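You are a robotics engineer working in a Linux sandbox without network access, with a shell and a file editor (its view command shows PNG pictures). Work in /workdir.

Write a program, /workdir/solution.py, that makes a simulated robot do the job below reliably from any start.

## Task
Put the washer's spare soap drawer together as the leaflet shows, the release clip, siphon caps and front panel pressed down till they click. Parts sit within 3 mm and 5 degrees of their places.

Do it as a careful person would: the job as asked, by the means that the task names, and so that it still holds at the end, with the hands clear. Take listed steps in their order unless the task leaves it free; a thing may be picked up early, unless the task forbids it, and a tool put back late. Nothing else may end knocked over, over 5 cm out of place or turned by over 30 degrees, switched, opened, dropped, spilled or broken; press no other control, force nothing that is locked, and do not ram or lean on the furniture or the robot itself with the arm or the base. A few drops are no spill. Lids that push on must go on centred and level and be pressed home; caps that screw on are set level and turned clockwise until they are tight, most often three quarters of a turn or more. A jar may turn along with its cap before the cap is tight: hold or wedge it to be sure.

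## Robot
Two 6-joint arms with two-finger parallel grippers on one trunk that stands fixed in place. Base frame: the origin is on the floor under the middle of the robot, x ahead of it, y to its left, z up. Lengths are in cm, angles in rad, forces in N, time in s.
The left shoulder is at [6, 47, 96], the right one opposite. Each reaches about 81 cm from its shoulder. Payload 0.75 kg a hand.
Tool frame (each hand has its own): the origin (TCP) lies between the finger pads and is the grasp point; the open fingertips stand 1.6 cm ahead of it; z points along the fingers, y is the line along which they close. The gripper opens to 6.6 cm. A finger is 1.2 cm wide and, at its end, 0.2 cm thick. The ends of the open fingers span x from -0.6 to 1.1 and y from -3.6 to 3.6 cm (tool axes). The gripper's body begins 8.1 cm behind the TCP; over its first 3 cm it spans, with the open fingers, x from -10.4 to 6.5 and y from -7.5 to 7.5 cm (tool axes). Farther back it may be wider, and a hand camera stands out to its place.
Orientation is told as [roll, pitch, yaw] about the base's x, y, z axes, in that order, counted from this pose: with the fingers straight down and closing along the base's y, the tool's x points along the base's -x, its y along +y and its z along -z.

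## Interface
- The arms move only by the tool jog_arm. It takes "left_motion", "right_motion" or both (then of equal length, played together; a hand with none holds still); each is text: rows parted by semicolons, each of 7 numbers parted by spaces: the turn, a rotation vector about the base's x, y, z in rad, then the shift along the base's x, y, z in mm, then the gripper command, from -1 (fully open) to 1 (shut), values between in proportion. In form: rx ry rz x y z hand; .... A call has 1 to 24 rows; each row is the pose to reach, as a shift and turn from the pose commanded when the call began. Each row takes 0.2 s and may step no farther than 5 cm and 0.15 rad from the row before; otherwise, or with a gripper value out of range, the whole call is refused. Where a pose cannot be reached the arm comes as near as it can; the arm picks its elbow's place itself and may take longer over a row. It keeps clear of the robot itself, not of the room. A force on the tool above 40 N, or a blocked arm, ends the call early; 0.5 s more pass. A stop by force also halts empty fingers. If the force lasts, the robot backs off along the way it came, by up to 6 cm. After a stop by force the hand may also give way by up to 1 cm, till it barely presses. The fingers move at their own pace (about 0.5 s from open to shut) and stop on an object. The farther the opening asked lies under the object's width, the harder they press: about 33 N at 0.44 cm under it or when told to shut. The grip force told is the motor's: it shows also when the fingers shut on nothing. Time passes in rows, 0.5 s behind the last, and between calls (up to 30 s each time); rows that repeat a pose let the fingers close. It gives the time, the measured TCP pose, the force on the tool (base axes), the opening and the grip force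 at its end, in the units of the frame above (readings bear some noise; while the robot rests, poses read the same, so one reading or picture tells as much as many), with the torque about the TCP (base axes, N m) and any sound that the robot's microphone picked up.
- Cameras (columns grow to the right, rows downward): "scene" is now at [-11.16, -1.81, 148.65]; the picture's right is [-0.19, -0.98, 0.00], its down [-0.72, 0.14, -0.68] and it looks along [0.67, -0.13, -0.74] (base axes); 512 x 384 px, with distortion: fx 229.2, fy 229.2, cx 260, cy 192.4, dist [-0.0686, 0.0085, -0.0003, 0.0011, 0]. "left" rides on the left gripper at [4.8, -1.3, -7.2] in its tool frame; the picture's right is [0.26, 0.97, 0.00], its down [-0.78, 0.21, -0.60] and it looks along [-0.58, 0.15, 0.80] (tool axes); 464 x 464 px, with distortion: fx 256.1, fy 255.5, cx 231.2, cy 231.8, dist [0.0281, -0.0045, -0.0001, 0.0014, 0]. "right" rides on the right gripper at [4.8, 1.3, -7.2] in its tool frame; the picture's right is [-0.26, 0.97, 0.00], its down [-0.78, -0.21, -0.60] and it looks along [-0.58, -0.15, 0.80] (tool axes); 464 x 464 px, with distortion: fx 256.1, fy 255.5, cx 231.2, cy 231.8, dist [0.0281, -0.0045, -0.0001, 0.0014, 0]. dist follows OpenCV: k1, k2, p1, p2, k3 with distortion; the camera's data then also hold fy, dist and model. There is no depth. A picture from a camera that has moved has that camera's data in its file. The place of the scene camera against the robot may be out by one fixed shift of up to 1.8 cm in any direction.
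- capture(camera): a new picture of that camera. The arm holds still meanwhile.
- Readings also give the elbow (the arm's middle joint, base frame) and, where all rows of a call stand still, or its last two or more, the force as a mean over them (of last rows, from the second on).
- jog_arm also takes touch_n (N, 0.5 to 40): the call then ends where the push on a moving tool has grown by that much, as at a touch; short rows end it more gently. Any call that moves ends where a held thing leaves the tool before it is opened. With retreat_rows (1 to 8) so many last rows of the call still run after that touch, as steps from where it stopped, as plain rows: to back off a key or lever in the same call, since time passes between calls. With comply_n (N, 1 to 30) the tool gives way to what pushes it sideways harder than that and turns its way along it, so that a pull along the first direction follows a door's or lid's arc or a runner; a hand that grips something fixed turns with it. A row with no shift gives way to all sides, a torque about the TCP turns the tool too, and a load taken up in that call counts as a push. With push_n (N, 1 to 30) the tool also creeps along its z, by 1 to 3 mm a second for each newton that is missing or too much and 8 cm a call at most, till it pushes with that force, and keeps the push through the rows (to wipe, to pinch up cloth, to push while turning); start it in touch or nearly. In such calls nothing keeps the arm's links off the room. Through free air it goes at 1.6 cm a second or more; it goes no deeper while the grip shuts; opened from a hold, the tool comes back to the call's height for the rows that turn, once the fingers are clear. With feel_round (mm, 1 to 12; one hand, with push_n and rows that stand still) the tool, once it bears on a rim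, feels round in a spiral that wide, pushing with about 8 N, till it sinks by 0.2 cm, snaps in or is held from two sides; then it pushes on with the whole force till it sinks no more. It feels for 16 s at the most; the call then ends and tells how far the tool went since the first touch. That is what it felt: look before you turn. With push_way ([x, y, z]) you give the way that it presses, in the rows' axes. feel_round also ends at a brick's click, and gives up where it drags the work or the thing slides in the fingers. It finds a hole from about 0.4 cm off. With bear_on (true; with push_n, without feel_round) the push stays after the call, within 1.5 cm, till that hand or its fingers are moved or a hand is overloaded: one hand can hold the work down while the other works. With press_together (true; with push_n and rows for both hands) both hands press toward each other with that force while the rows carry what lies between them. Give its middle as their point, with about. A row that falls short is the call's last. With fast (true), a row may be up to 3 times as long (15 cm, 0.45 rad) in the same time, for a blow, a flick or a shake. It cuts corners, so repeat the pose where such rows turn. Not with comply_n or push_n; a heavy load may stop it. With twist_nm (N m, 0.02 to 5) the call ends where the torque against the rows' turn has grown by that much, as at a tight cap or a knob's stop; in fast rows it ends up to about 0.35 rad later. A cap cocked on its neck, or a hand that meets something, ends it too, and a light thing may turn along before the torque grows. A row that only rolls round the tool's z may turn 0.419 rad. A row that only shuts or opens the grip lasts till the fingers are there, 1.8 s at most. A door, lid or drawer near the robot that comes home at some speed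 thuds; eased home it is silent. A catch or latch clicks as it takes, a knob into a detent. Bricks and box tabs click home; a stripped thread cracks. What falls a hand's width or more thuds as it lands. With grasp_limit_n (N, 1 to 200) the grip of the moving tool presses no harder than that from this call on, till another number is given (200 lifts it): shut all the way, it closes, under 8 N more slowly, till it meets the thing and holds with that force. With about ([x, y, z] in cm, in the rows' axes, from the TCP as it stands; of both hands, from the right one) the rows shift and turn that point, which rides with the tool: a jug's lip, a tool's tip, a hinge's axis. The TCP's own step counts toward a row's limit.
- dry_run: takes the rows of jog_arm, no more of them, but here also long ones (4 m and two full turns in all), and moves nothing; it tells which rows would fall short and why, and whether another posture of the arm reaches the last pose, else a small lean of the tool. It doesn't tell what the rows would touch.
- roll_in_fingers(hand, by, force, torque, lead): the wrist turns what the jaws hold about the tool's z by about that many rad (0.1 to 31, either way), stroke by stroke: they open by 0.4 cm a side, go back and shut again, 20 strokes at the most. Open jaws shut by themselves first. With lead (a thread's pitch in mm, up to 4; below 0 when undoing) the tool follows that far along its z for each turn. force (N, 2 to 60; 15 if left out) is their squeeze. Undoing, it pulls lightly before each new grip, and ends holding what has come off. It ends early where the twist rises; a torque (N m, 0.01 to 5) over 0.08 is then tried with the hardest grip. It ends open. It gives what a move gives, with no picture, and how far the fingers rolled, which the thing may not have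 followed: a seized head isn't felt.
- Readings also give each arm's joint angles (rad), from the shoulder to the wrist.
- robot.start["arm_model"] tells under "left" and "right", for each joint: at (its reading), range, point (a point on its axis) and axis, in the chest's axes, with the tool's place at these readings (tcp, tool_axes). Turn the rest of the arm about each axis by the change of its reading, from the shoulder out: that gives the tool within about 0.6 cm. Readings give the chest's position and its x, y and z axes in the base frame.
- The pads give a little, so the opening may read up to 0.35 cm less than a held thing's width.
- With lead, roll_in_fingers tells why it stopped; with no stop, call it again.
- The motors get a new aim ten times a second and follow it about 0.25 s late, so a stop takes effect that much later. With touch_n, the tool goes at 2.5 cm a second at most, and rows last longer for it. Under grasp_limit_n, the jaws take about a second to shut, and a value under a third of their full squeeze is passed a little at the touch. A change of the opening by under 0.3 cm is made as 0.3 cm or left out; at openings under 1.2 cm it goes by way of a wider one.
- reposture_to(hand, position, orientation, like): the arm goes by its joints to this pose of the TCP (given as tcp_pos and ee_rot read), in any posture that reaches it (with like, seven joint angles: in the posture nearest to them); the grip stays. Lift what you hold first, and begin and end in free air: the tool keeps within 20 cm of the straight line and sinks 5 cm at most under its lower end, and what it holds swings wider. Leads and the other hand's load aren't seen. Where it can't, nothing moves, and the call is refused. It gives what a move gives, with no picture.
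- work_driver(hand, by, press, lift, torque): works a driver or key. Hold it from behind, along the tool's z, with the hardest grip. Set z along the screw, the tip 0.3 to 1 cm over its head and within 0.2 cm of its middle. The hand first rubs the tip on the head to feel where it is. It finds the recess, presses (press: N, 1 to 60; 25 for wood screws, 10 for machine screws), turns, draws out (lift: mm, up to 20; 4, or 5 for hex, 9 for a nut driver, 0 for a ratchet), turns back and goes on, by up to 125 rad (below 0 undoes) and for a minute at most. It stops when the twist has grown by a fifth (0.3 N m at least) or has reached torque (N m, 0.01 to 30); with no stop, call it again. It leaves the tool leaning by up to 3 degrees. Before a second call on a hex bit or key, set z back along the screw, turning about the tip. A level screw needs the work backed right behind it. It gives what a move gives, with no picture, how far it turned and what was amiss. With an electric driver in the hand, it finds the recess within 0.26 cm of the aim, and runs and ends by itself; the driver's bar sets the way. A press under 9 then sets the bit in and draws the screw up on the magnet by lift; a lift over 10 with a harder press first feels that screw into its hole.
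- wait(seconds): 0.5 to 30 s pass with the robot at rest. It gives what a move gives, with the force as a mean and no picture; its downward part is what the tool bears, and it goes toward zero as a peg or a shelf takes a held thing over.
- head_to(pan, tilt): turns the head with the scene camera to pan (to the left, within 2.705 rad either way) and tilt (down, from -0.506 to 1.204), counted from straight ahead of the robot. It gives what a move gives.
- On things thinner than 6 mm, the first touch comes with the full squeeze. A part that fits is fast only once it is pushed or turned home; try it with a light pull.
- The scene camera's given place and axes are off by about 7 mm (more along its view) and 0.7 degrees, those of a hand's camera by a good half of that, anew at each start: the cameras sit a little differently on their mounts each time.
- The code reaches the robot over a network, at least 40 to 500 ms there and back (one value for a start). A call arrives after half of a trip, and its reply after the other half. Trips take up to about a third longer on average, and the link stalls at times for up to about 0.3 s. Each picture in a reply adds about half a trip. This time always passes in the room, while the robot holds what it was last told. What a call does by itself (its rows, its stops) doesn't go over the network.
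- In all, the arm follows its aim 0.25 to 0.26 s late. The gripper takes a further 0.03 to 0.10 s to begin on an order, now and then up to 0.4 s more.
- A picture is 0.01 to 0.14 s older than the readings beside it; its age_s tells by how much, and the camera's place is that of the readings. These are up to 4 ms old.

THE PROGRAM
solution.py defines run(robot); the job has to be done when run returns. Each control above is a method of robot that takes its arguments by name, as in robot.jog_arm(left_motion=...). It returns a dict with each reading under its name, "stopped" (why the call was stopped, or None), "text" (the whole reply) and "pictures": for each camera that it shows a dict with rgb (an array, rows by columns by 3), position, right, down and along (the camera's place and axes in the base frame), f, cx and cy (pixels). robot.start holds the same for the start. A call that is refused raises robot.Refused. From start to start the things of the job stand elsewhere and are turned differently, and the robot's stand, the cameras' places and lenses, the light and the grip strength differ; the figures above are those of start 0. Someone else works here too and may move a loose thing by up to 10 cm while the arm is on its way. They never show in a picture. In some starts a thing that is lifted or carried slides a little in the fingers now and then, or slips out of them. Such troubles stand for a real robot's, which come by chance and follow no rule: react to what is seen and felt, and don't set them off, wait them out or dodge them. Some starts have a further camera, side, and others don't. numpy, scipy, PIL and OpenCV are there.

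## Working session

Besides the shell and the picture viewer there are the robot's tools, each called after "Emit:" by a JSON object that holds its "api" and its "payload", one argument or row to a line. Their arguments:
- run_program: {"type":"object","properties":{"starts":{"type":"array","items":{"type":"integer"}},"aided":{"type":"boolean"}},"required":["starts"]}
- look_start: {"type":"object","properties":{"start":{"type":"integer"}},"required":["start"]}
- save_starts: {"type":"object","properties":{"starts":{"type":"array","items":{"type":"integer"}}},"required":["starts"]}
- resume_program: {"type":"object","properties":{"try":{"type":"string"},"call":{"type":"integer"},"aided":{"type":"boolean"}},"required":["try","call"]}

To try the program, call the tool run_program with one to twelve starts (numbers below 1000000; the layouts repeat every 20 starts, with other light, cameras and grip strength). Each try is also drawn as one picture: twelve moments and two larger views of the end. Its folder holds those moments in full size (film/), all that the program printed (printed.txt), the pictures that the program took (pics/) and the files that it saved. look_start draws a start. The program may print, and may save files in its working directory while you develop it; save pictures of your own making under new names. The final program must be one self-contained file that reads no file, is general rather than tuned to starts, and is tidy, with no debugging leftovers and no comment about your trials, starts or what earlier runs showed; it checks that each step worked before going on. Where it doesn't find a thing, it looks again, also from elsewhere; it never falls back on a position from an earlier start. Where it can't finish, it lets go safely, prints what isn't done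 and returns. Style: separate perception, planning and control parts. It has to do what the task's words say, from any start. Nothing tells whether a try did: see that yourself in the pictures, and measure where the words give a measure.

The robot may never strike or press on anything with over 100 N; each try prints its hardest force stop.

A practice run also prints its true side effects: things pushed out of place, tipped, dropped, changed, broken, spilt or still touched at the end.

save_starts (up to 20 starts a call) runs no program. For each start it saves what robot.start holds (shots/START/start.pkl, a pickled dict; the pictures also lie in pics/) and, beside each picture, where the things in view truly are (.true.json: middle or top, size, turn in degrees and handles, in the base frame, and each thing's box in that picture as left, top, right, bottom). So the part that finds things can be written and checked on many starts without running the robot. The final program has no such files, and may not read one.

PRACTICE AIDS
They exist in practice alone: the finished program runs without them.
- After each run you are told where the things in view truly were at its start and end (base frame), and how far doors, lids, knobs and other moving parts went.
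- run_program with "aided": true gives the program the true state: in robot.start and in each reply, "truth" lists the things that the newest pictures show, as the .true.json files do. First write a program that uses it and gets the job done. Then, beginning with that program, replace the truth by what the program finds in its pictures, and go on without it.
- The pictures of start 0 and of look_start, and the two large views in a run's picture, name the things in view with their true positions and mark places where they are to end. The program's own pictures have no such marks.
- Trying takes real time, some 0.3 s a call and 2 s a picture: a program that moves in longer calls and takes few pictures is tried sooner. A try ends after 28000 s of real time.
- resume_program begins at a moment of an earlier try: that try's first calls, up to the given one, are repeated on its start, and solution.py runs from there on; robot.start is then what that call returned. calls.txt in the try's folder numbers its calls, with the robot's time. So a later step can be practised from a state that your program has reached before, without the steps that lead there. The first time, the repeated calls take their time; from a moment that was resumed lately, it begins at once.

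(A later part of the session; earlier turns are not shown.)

```bash
cd /workdir && cat src/a_geometry.py src/b_shape.py src/c_parts.py
```

```text
import contextlib
import copy
import functools
import itertools

import cv2
import numpy as np
from scipy import ndimage
from scipy.spatial import ConvexHull
from scipy.spatial.transform import Rotation


# ======================================================================================
# Rigid motions: 4 x 4 matrices, lengths in cm
# ======================================================================================

X, Y, Z = np.eye(3)
inverse = np.linalg.inv


def frame(place=(0, 0, 0), axes=None):
    pose = np.eye(4)
    pose[:3, 3] = place
    if axes is not None:
        pose[:3, :3] = axes
    return pose


def turn(vector, place=(0, 0, 0)):
    """The pose turned by a rotation vector and standing at a place."""
    return frame(place, cv2.Rodrigues(np.asarray(vector, float))[0])


def carry(pose, points):
    return np.asarray(points, float) @ pose[:3, :3].T + pose[:3, 3]


def turn_of(pose):
    return Rotation.from_matrix(pose[:3, :3]).as_rotvec()


def gap(a, b):
    """Distance and angle between two poses."""
    return np.linalg.norm(a[:3, 3] - b[:3, 3]), np.linalg.norm(turn_of(inverse(a) @ b))


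def between(a, b, share):
    """The pose that share of the straight way from a to b."""
    return frame(a[:3, 3] + share * (b - a)[:3, 3], turn(share * turn_of(b @ inverse(a)))[:3, :3] @ a[:3, :3])


def box_skin(span, spacing):
    """Points on the faces of the box (x0, x1, y0, y1, z0, z1)."""
    ends = np.reshape(span, (3, 2))
    ticks = [np.linspace(low, high, int(np.ceil((high - low) / spacing)) + 1) for low, high in ends]
    points = np.array(list(itertools.product(*ticks)))
    return points[np.isclose(points[:, :, None], ends).any(axis=(1, 2))]


def shifted(pose, by):
    return frame(by) @ pose


def heading(vector):
    return np.arctan2(vector[1], vector[0])


def wrap(angle):
    return (angle + np.pi) % (2 * np.pi) - np.pi


def unit(vectors):
    return vectors / np.maximum(np.linalg.norm(vectors, axis=-1, keepdims=True), 1e-12)


# ======================================================================================
# Shapes: unions of boxes and upright cylinders, with the edges that a camera can see
# ======================================================================================

class Shape:
    """boxes: (x0, x1, y0, y1, z0, z1); rods: (x, y, radius, z0, z1);
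    rings: circles drawn on a face, (x, y, radius, z); lines: further edges, (from, to)."""

    def __init__(self, boxes=(), rods=(), rings=(), lines=(), step=0.25, pale_tops=False):
        spans = np.sort(np.array(boxes, float).reshape(-1, 3, 2), axis=2)
        self.low, self.high = spans[:, :, 0], spans[:, :, 1]
        self.rods = np.array(rods, float).reshape(-1, 5)
        self.step = step
        rims = [(x, y, r, z) for x, y, r, z0, z1 in self.rods for z in (z0, z1)]
        found = [edge for box in zip(self.low, self.high) for edge in self._box_edges(*box, pale_tops)]
        found += [self._circle(*circle) for circle in rims + list(rings)]
        found += [self._line(*np.array(line, float)) for line in lines]
        self.points, self.tangents, self.pale = (np.concatenate(column) for column in zip(*found))
        self.span = np.c_[self.points.min(axis=0), self.points.max(axis=0)]
        self.middle = self.span.mean(axis=1)

    def _line(self, start, end, pale=(0, 0, 0)):
        count = max(1, int(np.linalg.norm(end - start) / self.step))
        points = start + np.outer((np.arange(count) + 0.5) / count, end - start)
        return points, np.tile(unit(end - start), (count, 1)), np.tile(pale, (count, 1))

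    def _circle(self, x, y, radius, z):
        angles = np.linspace(0, 2 * np.pi, max(12, int(2 * np.pi * radius / self.step)), endpoint=False)
        out = np.c_[np.cos(angles), np.sin(angles), 0 * angles]
        return (x, y, z) + radius * out, np.cross(Z, out), 0 * out

    def _box_edges(self, low, high, pale_tops):
        """The stretches of a box's edges that are outer edges of the whole shape."""
        for along, side_a, side_b in itertools.product(range(3), (-1, 1), (-1, 1)):
            a, b = [axis for axis in range(3) if axis != along]
            out_a, out_b = side_a * np.eye(3)[a], side_b * np.eye(3)[b]
            start = np.where(out_a + out_b > 0, high, low)
            end = np.where(np.arange(3) == along, high, start)
            edge = self._line(start, end, -out_a if pale_tops and out_b[2] > 0 else (0, 0, 0))
            probes = (out_a + out_b, out_a - out_b, out_b - out_a)
            free = np.all([self.distance(edge[0] + 0.02 * probe) > 0 for probe in probes], axis=0)
            yield tuple(column[free] for column in edge)

    def thinned(self, step):
        """The same shape with its edge points about that far apart."""
        other, stride = copy.copy(self), round(step / self.step)
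        other.points, other.tangents, other.pale = self.points[::stride], self.tangents[::stride], self.pale[::stride]
        other.step = step
        return other

    def distance(self, points):
        """Distance of points from the solid; below zero inside."""
        beyond = np.maximum(self.low - points[:, None], points[:, None] - self.high)
        each = [np.linalg.norm(np.maximum(beyond, 0), axis=2) + np.minimum(beyond.max(axis=2), 0)]
        for x, y, radius, z0, z1 in self.rods:
            beyond = np.c_[np.hypot(points[:, 0] - x, points[:, 1] - y) - radius,
                           np.maximum(z0 - points[:, 2], points[:, 2] - z1)]
            each.append(np.linalg.norm(np.maximum(beyond, 0), axis=1) + np.minimum(beyond.max(axis=1), 0))
        return np.column_stack(each).min(axis=1)

    def clearance(self, points, most):
        """The least distance of the points from the solid, told up to most."""
        near = np.all((points > self.span[:, 0] - most) & (points < self.span[:, 1] + most), axis=1)
        return min(most, self.distance(points[near]).min()) if near.any() else most

    def hides(self, points, eye, slack=0.02):
        """Whether the solid, shrunk by slack, lies between the eye and each point."""
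        rays = points - eye
        rays[np.abs(rays) < 1e-9] = 1e-9
        ends = [(side - eye) / rays[:, None] for side in (self.low + slack, self.high - slack)]
        enter, leave = np.minimum(*ends).max(axis=2), np.maximum(*ends).min(axis=2)
        hidden = ((enter < leave) & (enter < 1) & (leave > 0)).any(axis=1)
        for x, y, radius, z0, z1 in self.rods:
            off = eye[:2] - (x, y)
            a, b = (rays[:, :2] ** 2).sum(axis=1), rays[:, :2] @ off
            root = np.sqrt(np.maximum(b * b - a * (off @ off - (radius - slack) ** 2), 0))
            ends = [(z - eye[2]) / rays[:, 2] for z in (z0 + slack, z1 - slack)]
            enter = np.maximum((-b - root) / a, np.minimum(*ends))
            leave = np.minimum((-b + root) / a, np.maximum(*ends))
            hidden |= (enter < leave) & (enter < 1) & (leave > 0)
        return hidden

    def edges(self, eye):
        """Edge points with tangents and the way to their pale side, rods' outlines included."""
        found = [(self.points, self.tangents, self.pale)]
        for x, y, radius, z0, z1 in self.rods:
            off = eye[:2] - (x, y)
            spread = np.arccos(min(1, radius / (np.linalg.norm(off) + 1e-9)))
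            for angle in heading(off) + np.array([-spread, spread]):
                foot = np.array([x + radius * np.cos(angle), y + radius * np.sin(angle), z0])
                found.append(self._line(foot, foot + (z1 - z0) * Z))
        return [np.concatenate(column) for column in zip(*found)]


def footprint_distance(shape, pose, points):
    """How far points (x, y) lie from the patch of table that a shape covers."""
    corners = carry(pose, list(itertools.product(*shape.span)))[:, :2]
    centre, size, angle = cv2.minAreaRect(corners.astype(np.float32))
    beyond = np.abs((points - centre) @ turn(Z * np.radians(angle))[:2, :2]) - np.array(size) / 2
    return np.linalg.norm(np.maximum(beyond, 0), axis=-1)


# ======================================================================================
# The kit. Each part's frame stands on its underside; x is to the drawer's right, y to its rear
# ======================================================================================

QUARTER = np.pi / 2
BOTH = (-1, 1)


class Kind:
    """A sort of part.
    twins: how many even turns about z leave it the same;
    rests: the turns that lay it on each face it can rest on, upright first;
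    pinches: where the fingers may take it, as (point, closing axis, width, cost);
    presses: where it may be pressed home from above;
    core: what it rests on, if not its whole shape;
    telling: the side from which its edges tell most, if there is one."""

    def __init__(self, colour, shape, twins, rests, pinches, presses=(), clicks=False, core=None, telling=0 * X):
        self.colour, self.shape, self.pinches, self.clicks = colour, shape, pinches, clicks
        self.presses, self.core, self.telling = np.array(presses, float), (core or shape).points, telling
        self.twins = np.array([turn(Z * 2 * np.pi * k / twins) for k in range(twins)])
        self.rests = [self.laid(turn(rest)) for rest in rests]
        self.skin = box_skin(shape.span, 0.8)
        self.ends = np.outer(BOTH, 0.6 * max(np.diag(shape.span[:, 1])[:2], key=sum))

    def laid(self, pose):
        """The part turned like this, resting on z = 0 with its middle above the origin."""
        x, y, _ = carry(pose, self.shape.middle)
        return shifted(pose, (-x, -y, -carry(pose, self.core)[:, 2].min()))

    def rested(self, pose, table):
        """The pose in which the part comes to rest when it is let go just above the table."""
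        ups = [twin[:3, :3] @ rest[2, :3] for rest in self.rests for twin in self.twins]
        up = pose[:3, :3] @ max(ups, key=lambda up: up @ pose[2, :3])
        level = turn(unit(np.cross(up, Z)) * np.arccos(min(1, up[2]))) @ pose
        return shifted(self.laid(level), (*carry(pose, self.shape.middle)[:2], table))

    def stands_round(self, pose):
        """Whether turning the part on the spot makes no difference."""
        return len(self.twins) > 2 and abs(pose[2, 2]) > 0.9

    def look_alikes(self, pose):
        """The other resting poses in which the part takes up about the same room."""
        about = turn(Z * heading(max(pose[:3, :2].T, key=lambda axis: -abs(axis[2]))))
        about[:3, 3] = (*carry(pose, self.shape.middle)[:2], carry(pose, self.core)[:, 2].min())
        size = np.ptp(carry(inverse(about) @ pose, self.shape.points), axis=0)
        found = [pose]
        for rest, quarters in itertools.product(self.rests, range(4)):
            laid = turn(Z * quarters * QUARTER) @ rest
            if np.abs(np.ptp(carry(laid, self.shape.points), axis=0) - size).max() < 0.7 and not any(
                    self.gap(about @ laid, other)[1] < 0.5 for other in found):
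                found.append(about @ laid)
        return found[1:]

    def gap(self, a, b):
        """How far the part's middle is shifted and the part is turned between two poses."""
        angle = min(gap(a @ twin, b)[1] for twin in self.twins)
        if len(self.twins) > 2:
            angle = np.arccos(np.clip(a[:3, 2] @ b[:3, 2], -1, 1))
        return np.linalg.norm(carry(a - b, self.shape.middle)), angle


def rectangle(x, y, z):
    corners = [(x, y, z), (-x, y, z), (-x, -y, z), (x, -y, z)]
    return list(zip(corners, corners[1:] + corners[:1]))


def make_body():
    lanes = ((-8.5, -8.2), (-1.2, -0.9), (3.5, 3.8), (8.2, 8.5))
    boxes = [(-8.5, 8.5, -9.65, -9.35, 0, 4.8), (-8.5, 8.5, -9.35, 10.35, 0, 0.4), (-8.2, -1.2, 10.05, 10.35, 0, 1.22),
             (-0.9, 3.5, -0.23, 0.07, 0, 3.6), (3.8, 8.2, -2.63, -2.33, 0, 3.6),
             (0.1, 2.5, 4.75, 7.95, 0, 2.6), (0.91, 1.69, 5.45, 7.25, 2.6, 3.4)]
    boxes += [(*lane, -9.35, 10.35, 0, 3.58) for lane in lanes]
    boxes += [(x, x + 0.4, y, y + 0.3, 0, 3.5) for x in (-8.2, -1.6) for y in (2.2, 4.2)]
    boxes += [(x, x + 4.4, y, y + 0.42, 0, 1.0) for x, y in ((-0.9, -8.45), (3.8, -8.45), (-0.9, -1.24), (3.8, -3.64))]
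    for x in (-5.5, 5.5):
        boxes += [(x - 0.62, x + 0.62, -10.35, -10.05, 0, 4.05), (x - 0.42, x + 0.42, -10.35, -10.17, 4.05, 4.7),
                  (x - 0.18, x + 0.18, -10.05, -9.65, 0, 4.1)]
    marks = [((x, -5.65, 0.4), (x, -4.05, 0.4)) for x in (-5.245, -4.9, -4.56, -4.215)]
    shape = Shape(boxes, rings=[(1.3, -2.43, 0.48, 0.4), (6.0, -4.83, 0.48, 0.4)], lines=marks, pale_tops=True)
    pinches = [((np.mean(lane), y, 2.7), X, 0.3, 0.1 * np.hypot(np.mean(lane), y))
               for lane in lanes for y in (-6.5, -3.5, 0.8, 8.5)]
    pinches += [((x, -9.5, 4.0), Y, 0.3, 1.0) for x in (-3, 1.3)]
    return Kind("pale", shape, 1, [0 * X], pinches)


def make_gate():
    boxes = [(-3.13, 3.13, -0.15, 0.15, 0, 4.15), (-1.57, 1.57, -0.69, 0.69, 4.2, 5.5)]
    boxes += [(side * 3.13, side * 3.45, -0.79, 0.79, 0, 4.15) for side in BOTH]
    pinches = [((0, 0, 4.85), Y, 1.4, 0), ((0, 0, 4.85), X, 3.2, 0.2), ((0, 0.3, 4.85), X, 3.2, 1.5), ((0, -0.3, 4.85), X, 3.2, 1.5)]
    pinches += [((x, 0, z), Y, 0.3, 2.0) for x, z in ((0, 0.9), (-2.0, 2.0), (2.0, 2.0))]
    return Kind("orange", Shape(boxes, step=0.15), 2, [0 * X, QUARTER * X, QUARTER * Y, np.pi * X], pinches, [(0, 0, 5.6)])


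def make_clip():
    pinches = [((0, 0, 1.4), X, 2.4, 0), ((0, 0, 1.4), Y, 3.2, 0.2), ((0, 0, 1.9), X, 2.4, 0.7), ((0, 0, 1.9), Y, 3.2, 0.9),
               ((0, 0, 1.1), Z, 2.2, 0.5)]
    ribs = [((-0.8, y + side * 0.08, 2.22), (0.8, y + side * 0.08, 2.22)) for y in (-0.9, -0.3, 0.3, 0.9) for side in BOTH]
    socket, seam = rectangle(0.45, 0.95, 0), rectangle(1.18, 1.58, 1.03)
    shape = Shape([(-1.18, 1.18, -1.58, 1.58, 0, 2.2)], lines=ribs + socket + seam, step=0.1)
    return Kind("red", shape, 2, [0 * X, QUARTER * X, QUARTER * Y, np.pi * X], pinches, [(0, 0, 2.2)], clicks=True)


def make_insert(colour, half, tube):
    boxes = [(-2.15, 2.15, -half, half, 0, 0.3)]
    boxes += [(side * 1.84, side * 2.15, -half, half, 0, 3.8) for side in BOTH]
    boxes += [(-1.84, 1.84, side * (half - 0.31), side * half, 0, 3.8) for side in BOTH]
    shape = Shape(boxes, [(0, tube, 0.42, 0.1, 3.2)], [(0, tube, 0.2, 3.2)], step=0.15)
    pinches = [((0, y, 3.1), X, 4.3, 0.1 * abs(y)) for y in (0, 2 - half, half - 2)]
    pinches += [((0, side * (half - 0.15), 3.0), Y, 0.3, 0.8) for side in BOTH]
    pinches += [((0, 0, 1.9), X, 4.3, 0.5)] + [((side * 1.5, 0, 1.9), Z, 3.8, 1.0) for side in BOTH]
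    rests = [0 * X, np.pi * X] + [side * QUARTER * axis for side in BOTH for axis in (X, Y)]
    presses = [(0, side * (half - 0.15), 3.8) for side in BOTH] + [(side * 2.0, 0, 3.8) for side in BOTH]
    return Kind(colour, shape, 1, rests, pinches, presses)


def make_cap():
    tube, collar = (0, 0, 0.91, 0, 4.8), (0, 0, 1.15, 2.04, 2.2)
    shape = Shape(rods=[tube, collar], rings=[(0, 0, 0.58, 0)], step=0.12)
    pinches = [((0, 0, 3.9), X, 1.8, 0), ((0, 0, 3.1), X, 1.8, 0.3), ((0, 0, 0.9), X, 1.8, 2.0)]
    return Kind("pale", shape, 24, [0 * X, QUARTER * X, np.pi * X], pinches, [(0, 0, 4.8)],
                clicks=True, core=Shape(rods=[tube]))


def make_panel():
    boxes = [(-9.45, 9.45, -0.87, 0.5, 0, 7.15), (-5.5, 5.5, -1.2, -0.87, 1.6, 3.2)]
    for x, side in itertools.product((-5.5, 5.5), BOTH):
        boxes += [(x + side * 0.23, x + side * 0.97, 0.93, 1.2, 0, 4.55), (x + side * 0.69, x + side * 0.97, 0.5, 0.93, 0, 4.55)]
    pinches = [((x, -0.19, 6.2), Y, 1.4, 0.15 * abs(x)) for x in (0, -3, 3)]
    pinches += [((x, 1.32, 3.3), X, 1.95, 1.0) for x in (-5.5, 5.5)]
    return Kind("pale", Shape(boxes), 1, [0 * X, np.radians(95) * X], pinches,
                [(x, -0.19, 7.15) for x in (0, -5.5, 5.5)], clicks=True, telling=Y)


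BODY, GATE, CLIP, CAP, PANEL = make_body(), make_gate(), make_clip(), make_cap(), make_panel()
SOFTENER, BLEACH = make_insert("blue", 4.5, 2.35), make_insert("green", 3.3, 1.16)


class Seat:
    """A part's place in the body. guided: how far above it the part first meets its guides;
    aside and play: where the middle of their mouth lies, and by how much it may be missed."""

    def __init__(self, name, kind, place, guided, aside=0 * X, play=(0.07, 0.07, 0.3)):
        self.name, self.kind, self.pose = name, kind, frame(place)
        self.guided, self.aside, self.play = guided, aside, play


# The leaflet's steps, in its order.
SEATS = [Seat("detergent gate", GATE, (-4.7, 3.35, 0.4), 3.2),
         Seat("release clip", CLIP, (1.3, 6.35, 2.6), 0.9),
         Seat("softener insert", SOFTENER, (1.3, -4.8, 1.0), 3.8),
         Seat("bleach insert", BLEACH, (6.0, -6.0, 1.0), 3.8),
         Seat("softener's siphon cap", CAP, (1.3, -2.45, 1.6), 2.6),
         Seat("bleach's siphon cap", CAP, (6.0, -4.84, 1.6), 2.6),
         Seat("front panel", PANEL, (0, -10.9, 0), 4.8, aside=-0.08 * Y, play=(0.15, 0.055, 0.3))]
```

```bash
cd /workdir && cat src/d_view.py src/e_hand.py src/f_arm.py
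```

```text
# ======================================================================================
# Perception: pictures, and fitting shapes to their edges
# ======================================================================================

class View:
    """One picture. `pose` is the best knowledge of the camera's place in the base frame."""

    def __init__(self, picture):
        self.rgb = picture["rgb"].astype(np.float32)
        self.height, self.width = self.rgb.shape[:2]
        self.focal = np.array([picture["f"], picture.get("fy", picture["f"])])
        self.centre = np.array([picture["cx"], picture["cy"]])
        self.lens = np.array(picture.get("dist", np.zeros(5)), float)
        axes = np.array([picture["right"], picture["down"], picture["along"]]).T
        self.pose = frame(picture["position"], Rotation.from_matrix(axes).as_matrix())
        self.blocked = np.zeros((self.height, self.width), bool)
        smooth = cv2.GaussianBlur(self.rgb, (0, 0), 0.6)
        level = cv2.GaussianBlur(self.rgb.mean(axis=2), (0, 0), 8)[..., None]
        self.slopes = [cv2.Scharr(smooth, -1, *order) / 32 / (0.35 * np.sqrt(level + 10))
                       for order in ((1, 0), (0, 1))]

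    def pixels(self, points):
        """Pixels of points that are given in the camera's frame."""
        flat = np.clip(points[:, :2] / np.maximum(points[:, 2:], 0.1), -1.8, 1.8)
        k1, k2, p1, p2, k3 = self.lens
        x, y = flat.T
        r2 = x * x + y * y
        skew = np.c_[2 * p1 * x * y + p2 * (r2 + 2 * x * x), p1 * (r2 + 2 * y * y) + 2 * p2 * x * y]
        return (flat * (1 + r2 * (k1 + r2 * (k2 + r2 * k3)))[:, None] + skew) * self.focal + self.centre

    def rays(self, pixels):
        """Directions, in the camera's frame, in which pixels look."""
        matrix = np.array([[self.focal[0], 0, self.centre[0]], [0, self.focal[1], self.centre[1]], [0, 0, 1]])
        flat = cv2.undistortPoints(np.array(pixels, float).reshape(-1, 1, 2), matrix, self.lens)[:, 0]
        return np.c_[flat, np.ones(len(flat))]

    def shows(self, pixels, margin=3):
        inside = np.all((pixels > margin) & (pixels < np.array([self.width, self.height]) - 1 - margin), axis=1)
        cells = np.round(pixels * inside[:, None]).astype(int)
        return inside & ~self.blocked[cells[:, 1], cells[:, 0]]

    def sample(self, image, pixels, mode=cv2.INTER_LINEAR):
        return cv2.remap(image, pixels.astype(np.float32), None, mode, borderMode=cv2.BORDER_REPLICATE)

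    def edge_peaks(self, pixels, normals, signs, reach, keep=4):
        """The strongest edges across each pixel, as offsets and as weights from 0 to 1.
        Where a sign is given, only edges that get paler that way count."""
        steps = np.arange(-reach - 1, reach + 2)
        along = np.c_[-normals[:, 1], normals[:, 0]]
        grid = pixels[:, None] + steps[:, None] * normals[:, None]
        gx, gy = (sum(self.sample(slope, grid + side * along[:, None], cv2.INTER_CUBIC) for side in (-1.3, 0, 1.3)) / 3
                  for slope in self.slopes)
        across = gx * normals[:, :1, None] + gy * normals[:, 1:, None]
        askew = np.linalg.norm(gx * along[:, :1, None] + gy * along[:, 1:, None], axis=2)
        signed = across @ (1.0, 0.35, 0.35) * signs[:, None]
        strength = np.where(signs[:, None] == 0, np.linalg.norm(across, axis=2), signed)
        before, here, after = strength[:, :-2], strength[:, 1:-1], strength[:, 2:]
        offsets = steps[1:-1] + 0.5 * (before - after) / np.minimum(before + after - 2 * here, -1e-6)
        clean = np.where((here > before) & (here >= after), np.maximum(here - askew[:, 1:-1], 0), 0)
        best = np.argsort(-clean, axis=1)[:, :keep]
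        clean = np.take_along_axis(clean, best, 1)
        return np.where(clean > 0, np.take_along_axis(offsets, best, 1), 0), clean ** 2 / (clean ** 2 + 1.5 ** 2)


def seen_edges(view, shape, pose, others=()):
    """The edge points of a shape that a view shows: their places in the base frame, their
    pixels, normals in the picture, signs, and each pixel's move along its normal per cm."""
    to_camera = inverse(view.pose) @ pose
    eye = inverse(to_camera)[:3, 3]
    points, tangents, pale = shape.edges(eye)
    near = carry(to_camera, points)
    pixels = view.pixels(near)
    keep = np.flatnonzero((near[:, 2] > 1) & view.shows(pixels))
    keep = keep[~shape.hides(points[keep], eye)]
    for other, other_pose in others:
        to_other = inverse(other_pose) @ pose
        keep = keep[~other.hides(carry(to_other, points[keep]), carry(to_other, eye), slack=-0.08)]
    near, pixels = near[keep], pixels[keep]
    moves = np.stack([view.pixels(near + 0.01 * axis) - pixels for axis in np.eye(3)], axis=2) / 0.01
    along = np.einsum("nij,nj->ni", moves, tangents[keep] @ to_camera[:3, :3].T)
    normals = unit(np.c_[-along[:, 1], along[:, 0]])
    rates = np.einsum("ni,nij->nj", normals, moves) @ view.pose[:3, :3].T
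    signs = np.sign(np.einsum("nj,nj->n", rates, pale[keep] @ pose[:3, :3].T))
    return carry(pose, points[keep]), pixels, normals, signs, rates


class Fit:
    """A fitted pose, how many of its edge points are in sight, and how many lie on an edge.
    worth: how much of the picture's edges each point stands for."""

    def __init__(self, pose, on_edge=np.zeros(0), rates=np.zeros((0, 3)), worth=np.zeros(0)):
        self.pose, self.shown, self.count = pose, len(on_edge), on_edge.sum()
        self.share = self.count / max(self.shown, 1)
        self.on_edge, self.rates = on_edge, rates
        self.support = worth @ (on_edge - 0.2)

    def weakest_share(self):
        """The share among the points that would tell a shift, along the level way where it is least."""
        ways = np.radians(range(0, 180, 15))
        telling = (unit(self.rates[:, :2]) @ (np.cos(ways), np.sin(ways))) ** 4
        return np.min((self.on_edge @ telling + 3) / (telling.sum(axis=0) + 6))


def fit_shape(views, shape, start, leeway, about=None, others=(), reaches=(8, 4, 2, 2), riders=()):
    """Moves a shape from its start pose onto the edges in the views. leeway: how far it is
    expected to turn about and shift along the axes of the frame `about` (its own, if none);
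    others: shapes that may hide it; riders: shapes that move with it, posed in its frame."""
    about = start if about is None else about
    prior = np.diag(1 / np.square(leeway))
    change, result = np.zeros(6), Fit(start)
    for reach in reaches:
        rows, offsets, weights, worth = [], [], [], []
        group = [(shape, result.pose)] + [(rider, result.pose @ offset) for rider, offset in riders]
        for view, member in itertools.product(views, group):
            hiding = [fellow for fellow in group if fellow is not member] + list(others)
            points, pixels, normals, signs, rates = seen_edges(view, *member, hiding)
            if len(points):
                local = rates @ about[:3, :3]
                rows.append(np.c_[np.cross(carry(inverse(about), points) - change[3:], local), local])
                for pile, new in zip((offsets, weights), view.edge_peaks(pixels, normals, signs, reach)):
                    pile.append(new)
                _, cell, crowd = np.unique(np.round(pixels / 4) @ (1, 1000), return_inverse=True, return_counts=True)
                worth.append(1 / crowd[cell])
        if sum(map(len, rows)) < 8:
            return Fit(start)
        rows, offsets, weights = map(np.concatenate, (rows, offsets, weights))
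        step = np.zeros(6)
        for width in np.geomspace(0.6 * reach, max(0.6, 0.2 * reach), 8):
            match = weights * np.exp(-0.5 * ((offsets - (rows @ step)[:, None]) / width) ** 2)
            match /= (match.sum(axis=1, keepdims=True) + 0.25) * (2 * width) ** 2
            step = np.linalg.solve(rows.T * match.sum(axis=1) @ rows + prior,
                                   rows.T @ (match * offsets).sum(axis=1) - prior @ change)
        change = np.r_[turn_of(turn(step[:3]) @ turn(change[:3])), change[3:] + step[3:]]
        on_edge = (weights * np.exp(-0.5 * ((offsets - (rows @ step)[:, None]) / 0.8) ** 2)).max(axis=1)
        result = Fit(about @ turn(change[:3], change[3:]) @ inverse(about) @ start, on_edge, rows[:, 3:], np.concatenate(worth))
    return result


# ======================================================================================
# Perception: the fingers in the hand's own picture
# ======================================================================================

WIDEST = 6.6
# Straight edges of the finger on the tool's +y side, y counted from its tip's inner edge.
FINGER_EDGES = np.array([
    [(-0.221, 0.01, 1.748), (0.790, 0.01, 1.748)], [(-0.221, 0.01, 1.748), (-2.601, 0.649, -5)],
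    [(0.790, 0.01, 1.748), (1.669, 0.533, -3)], [(0.753, 0.252, 1.748), (1.740, 2.209, -3)],
    [(0.163, 0.18, -0.055), (-1.579, 0.649, -5)], [(0.163, 0.18, -0.055), (0.753, 0.46, -3)]])
# Cross-sections of that finger: z, then its spans in x and in y.
FINGER_SECTIONS = np.array([(1.75, -0.22, 0.79, 0.0, 0.26), (-3.0, -1.9, 1.75, 0.45, 2.25),
                            (-4.2, -2.4, 2.3, 0.55, 4.2), (-6.0, -3.0, 3.3, 0.7, 4.2)])


def finger_corners(opening, side):
    """Corners of a finger's cross-sections in the tool frame."""
    return np.array([[(x, side * (y + opening / 2), z) for x in (x0, x1) for y in (y0, y1)]
                     for z, x0, x1, y0, y1 in FINGER_SECTIONS])


def finger_mask(view, mount, opening):
    mask = np.zeros((view.height, view.width), np.uint8)
    for side in (-1, 1):
        corners = finger_corners(opening, side)
        for near, far in zip(corners, corners[1:]):
            points = np.concatenate([near + share * (far - near) for share in np.linspace(0, 1, 6)])
            outline = cv2.convexHull(np.round(view.pixels(carry(inverse(mount), points))).astype(np.int32))
            cv2.fillConvexPoly(mask, outline, 1)
    return cv2.dilate(mask, cv2.getStructuringElement(cv2.MORPH_ELLIPSE, (9, 9))) > 0


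def find_mount(views, nominal):
    """The camera's true pose in the tool frame, from where the open fingers appear."""
    fingers = Shape(lines=[(edge + WIDEST / 2 * Y) * (1, side, 1) for side in (-1, 1) for edge in FINGER_EDGES],
                    step=0.1)
    views = [copy.copy(view) for view in views]
    for view in views:
        view.pose, view.blocked = nominal, np.zeros_like(view.blocked)
    leeway = [0.005] * 3 + [0.3] * 3
    sideways = (-0.8, -0.4, 0, 0.4, 0.8)
    tries = [fit_shape(views[:1], fingers, frame(nominal[:3, :3] @ off), leeway, nominal, reaches=(10, 6, 3, 2))
             for off in itertools.product(sideways, sideways, (-0.7, 0, 0.7))]
    best = max(tries, key=lambda fit: fit.count)
    return inverse(fit_shape(views, fingers, best.pose, leeway, nominal, reaches=(3, 2, 2)).pose) @ nominal




# ======================================================================================
# The arms' kinematics. Angles: waist, shoulder, elbow, forearm roll, wrist pitch, wrist roll
# ======================================================================================

SIDES = ("left", "right")
SHOULDER = {"left": np.array([6.0, 47, 96]), "right": np.array([6.0, -47, 96])}
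UPPER_ARM, FOREARM, HAND = np.array([5.955, 0, 30]), 30.0, 19.97
JOINT_AXES = np.array([Z, Y, Y, Z, Y, Z])
JOINT_STEPS = np.array([0 * Z, 0 * Z, UPPER_ARM, FOREARM * Z, 0 * Z, 0 * Z])
FINGERS_DOWN = np.diag([-1.0, 1, -1])


def joint_frames(side, angles):
    """The frame of each joint, and last that of the tool."""
    frames = [frame(SHOULDER[side])]
    for axis, step, angle in zip(JOINT_AXES, JOINT_STEPS, angles):
        frames.append(frames[-1] @ turn(axis * angle, step))
    return np.array(frames[1:] + [frames[-1] @ frame(HAND * Z)])


def tool_pose(side, angles):
    return joint_frames(side, angles)[-1]


def jacobian(frames, point):
    """Turn of the tool and shift of a point that rides on it, per radian of each joint."""
    axes = np.einsum("nij,nj->ni", frames[:6, :3, :3], JOINT_AXES)
    return np.c_[axes, np.cross(axes, point - frames[:6, :3, 3])].T


def joint_angles(side, poses):
    """Angles, elbow up and wrist bent down, for one or many tool poses; NaN out of reach."""
    axes = poses[..., :3, :3]
    x, y, z = np.moveaxis(poses[..., :3, 3] - HAND * axes[..., 2] - SHOULDER[side], -1, 0)
    upper, crook = np.linalg.norm(UPPER_ARM), np.arctan2(UPPER_ARM[0], UPPER_ARM[2])
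    cosine = (x * x + y * y + z * z - upper ** 2 - FOREARM ** 2) / (2 * upper * FOREARM)
    bend = np.arccos(np.where(np.abs(cosine) <= 1, cosine, np.nan))
    waist = np.arctan2(y, x)
    lean = np.arctan2(np.hypot(x, y), z) - np.arctan2(FOREARM * np.sin(bend), upper + FOREARM * np.cos(bend))
    out = np.stack([np.cos(waist), np.sin(waist), 0 * x], axis=-1)
    cos, sin = np.cos(lean + bend)[..., None], np.sin(lean + bend)[..., None]
    wrist = np.stack([cos * out - sin * Z, np.cross(Z, out), sin * out + cos * Z], axis=-2) @ axes
    return np.stack([waist, lean - crook, bend + crook, np.arctan2(wrist[..., 1, 2], wrist[..., 0, 2]),
                     np.arccos(np.clip(wrist[..., 2, 2], -1, 1)),
                     np.arctan2(wrist[..., 2, 1], -wrist[..., 2, 0])], axis=-1)


def mirror(side):
    """The signs with which the robot tells these angles."""
    return np.array([-1, 1, 1, -1, 1, -1] if side == "left" else [1] * 6)


def read_angles(side, reply):
    return np.delete(reply[side + "_joint angles"], 2) * mirror(side)


def read_pose(side, reply):
    axes = Rotation.from_euler("xyz", reply[side + "_ee_rot"]).as_matrix() @ FINGERS_DOWN
    return frame(reply[side + "_tcp_pos"], axes)


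GIVEN_MOUNT = {"left": turn((-0.5438, -0.4188, 1.2641), (4.83, -1.28, -7.25)),
               "right": turn((-0.4482, -0.5818, 1.7594), (4.83, 1.28, -7.25))}


class ArmModel:
    """Where a hand truly is at given joint readings. Its errors are: the six joints' zeros,
    the turn and shift of the arm's foot, and the turn and shift of the hand on its wrist."""

    SPREAD = np.array([0.04] * 6 + [0.007] * 3 + [0.5] * 3 + [0.004] * 3 + [0.1] * 3)

    def __init__(self, side, mount, errors=np.zeros(18)):
        self.side, self.mount, self.errors = side, mount, errors
        self.zeros = errors[:6]
        self.foot = turn(errors[6:9], errors[9:12] + SHOULDER[side]) @ frame(-SHOULDER[side])
        self.wrist = turn(errors[12:15], errors[15:])

    def frames(self, angles):
        return self.foot @ joint_frames(self.side, angles + self.zeros)

    def tool(self, angles):
        return self.frames(angles)[-1] @ self.wrist

    def camera(self, angles):
        return self.tool(angles) @ self.mount

    def angles(self, poses):
        return joint_angles(self.side, inverse(self.foot) @ poses @ inverse(self.wrist)) - self.zeros


def calibrate(models, sightings, table):
    """Fits the arms' errors, the table's height and the body's places on it to sightings:
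    (side, joint angles, the body's pose in the camera's frame, a label for its place).
    Returns the arms' models, the table's height and the body's pose for each label."""
    places = {label: models[side].camera(angles) @ seen for side, angles, seen, label in sightings}
    start = np.concatenate([models[side].errors for side in SIDES] + [[table]] +
                           [(*pose[:2, 3], heading(pose[:3, 0])) for pose in places.values()])
    expected = np.r_[np.zeros(36), start[36:]]
    spread = np.r_[ArmModel.SPREAD, ArmModel.SPREAD, 3, np.full(3 * len(places), 10)]

    def unpack(values):
        arms = {side: ArmModel(side, models[side].mount, errors) for side, errors in zip(SIDES, values[:36].reshape(2, -1))}
        poses = [turn(Z * yaw, (x, y, values[36])) for x, y, yaw in values[37:].reshape(-1, 3)]
        return arms, values[36], dict(zip(places, poses))

    def misfit(values):
        arms, _, poses = unpack(values)
        errors = [inverse(poses[label]) @ arms[side].camera(angles) @ seen for side, angles, seen, label in sightings]
        return np.ravel([np.r_[cv2.Rodrigues(error[:3, :3])[0][:, 0] / 0.0025, error[:3, 3] / 0.04] for error in errors])

    values, prior = start, np.diag(spread ** -2.0)
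    for _ in range(3):
        now = misfit(values)
        slopes = np.array([(misfit(values + 1e-4 * nudge) - now) / 1e-4 for nudge in np.eye(len(values))]).T
        weights = np.ones(len(now))
        for _ in range(6):
            step = np.linalg.solve(slopes.T * weights @ slopes + prior, prior @ (expected - values) - slopes.T @ (weights * now))
            weights = np.repeat(1 / (1 + np.mean((now + slopes @ step).reshape(-1, 6) ** 2, axis=1) / 4), 6)
        values = values + step
    return unpack(values)
```

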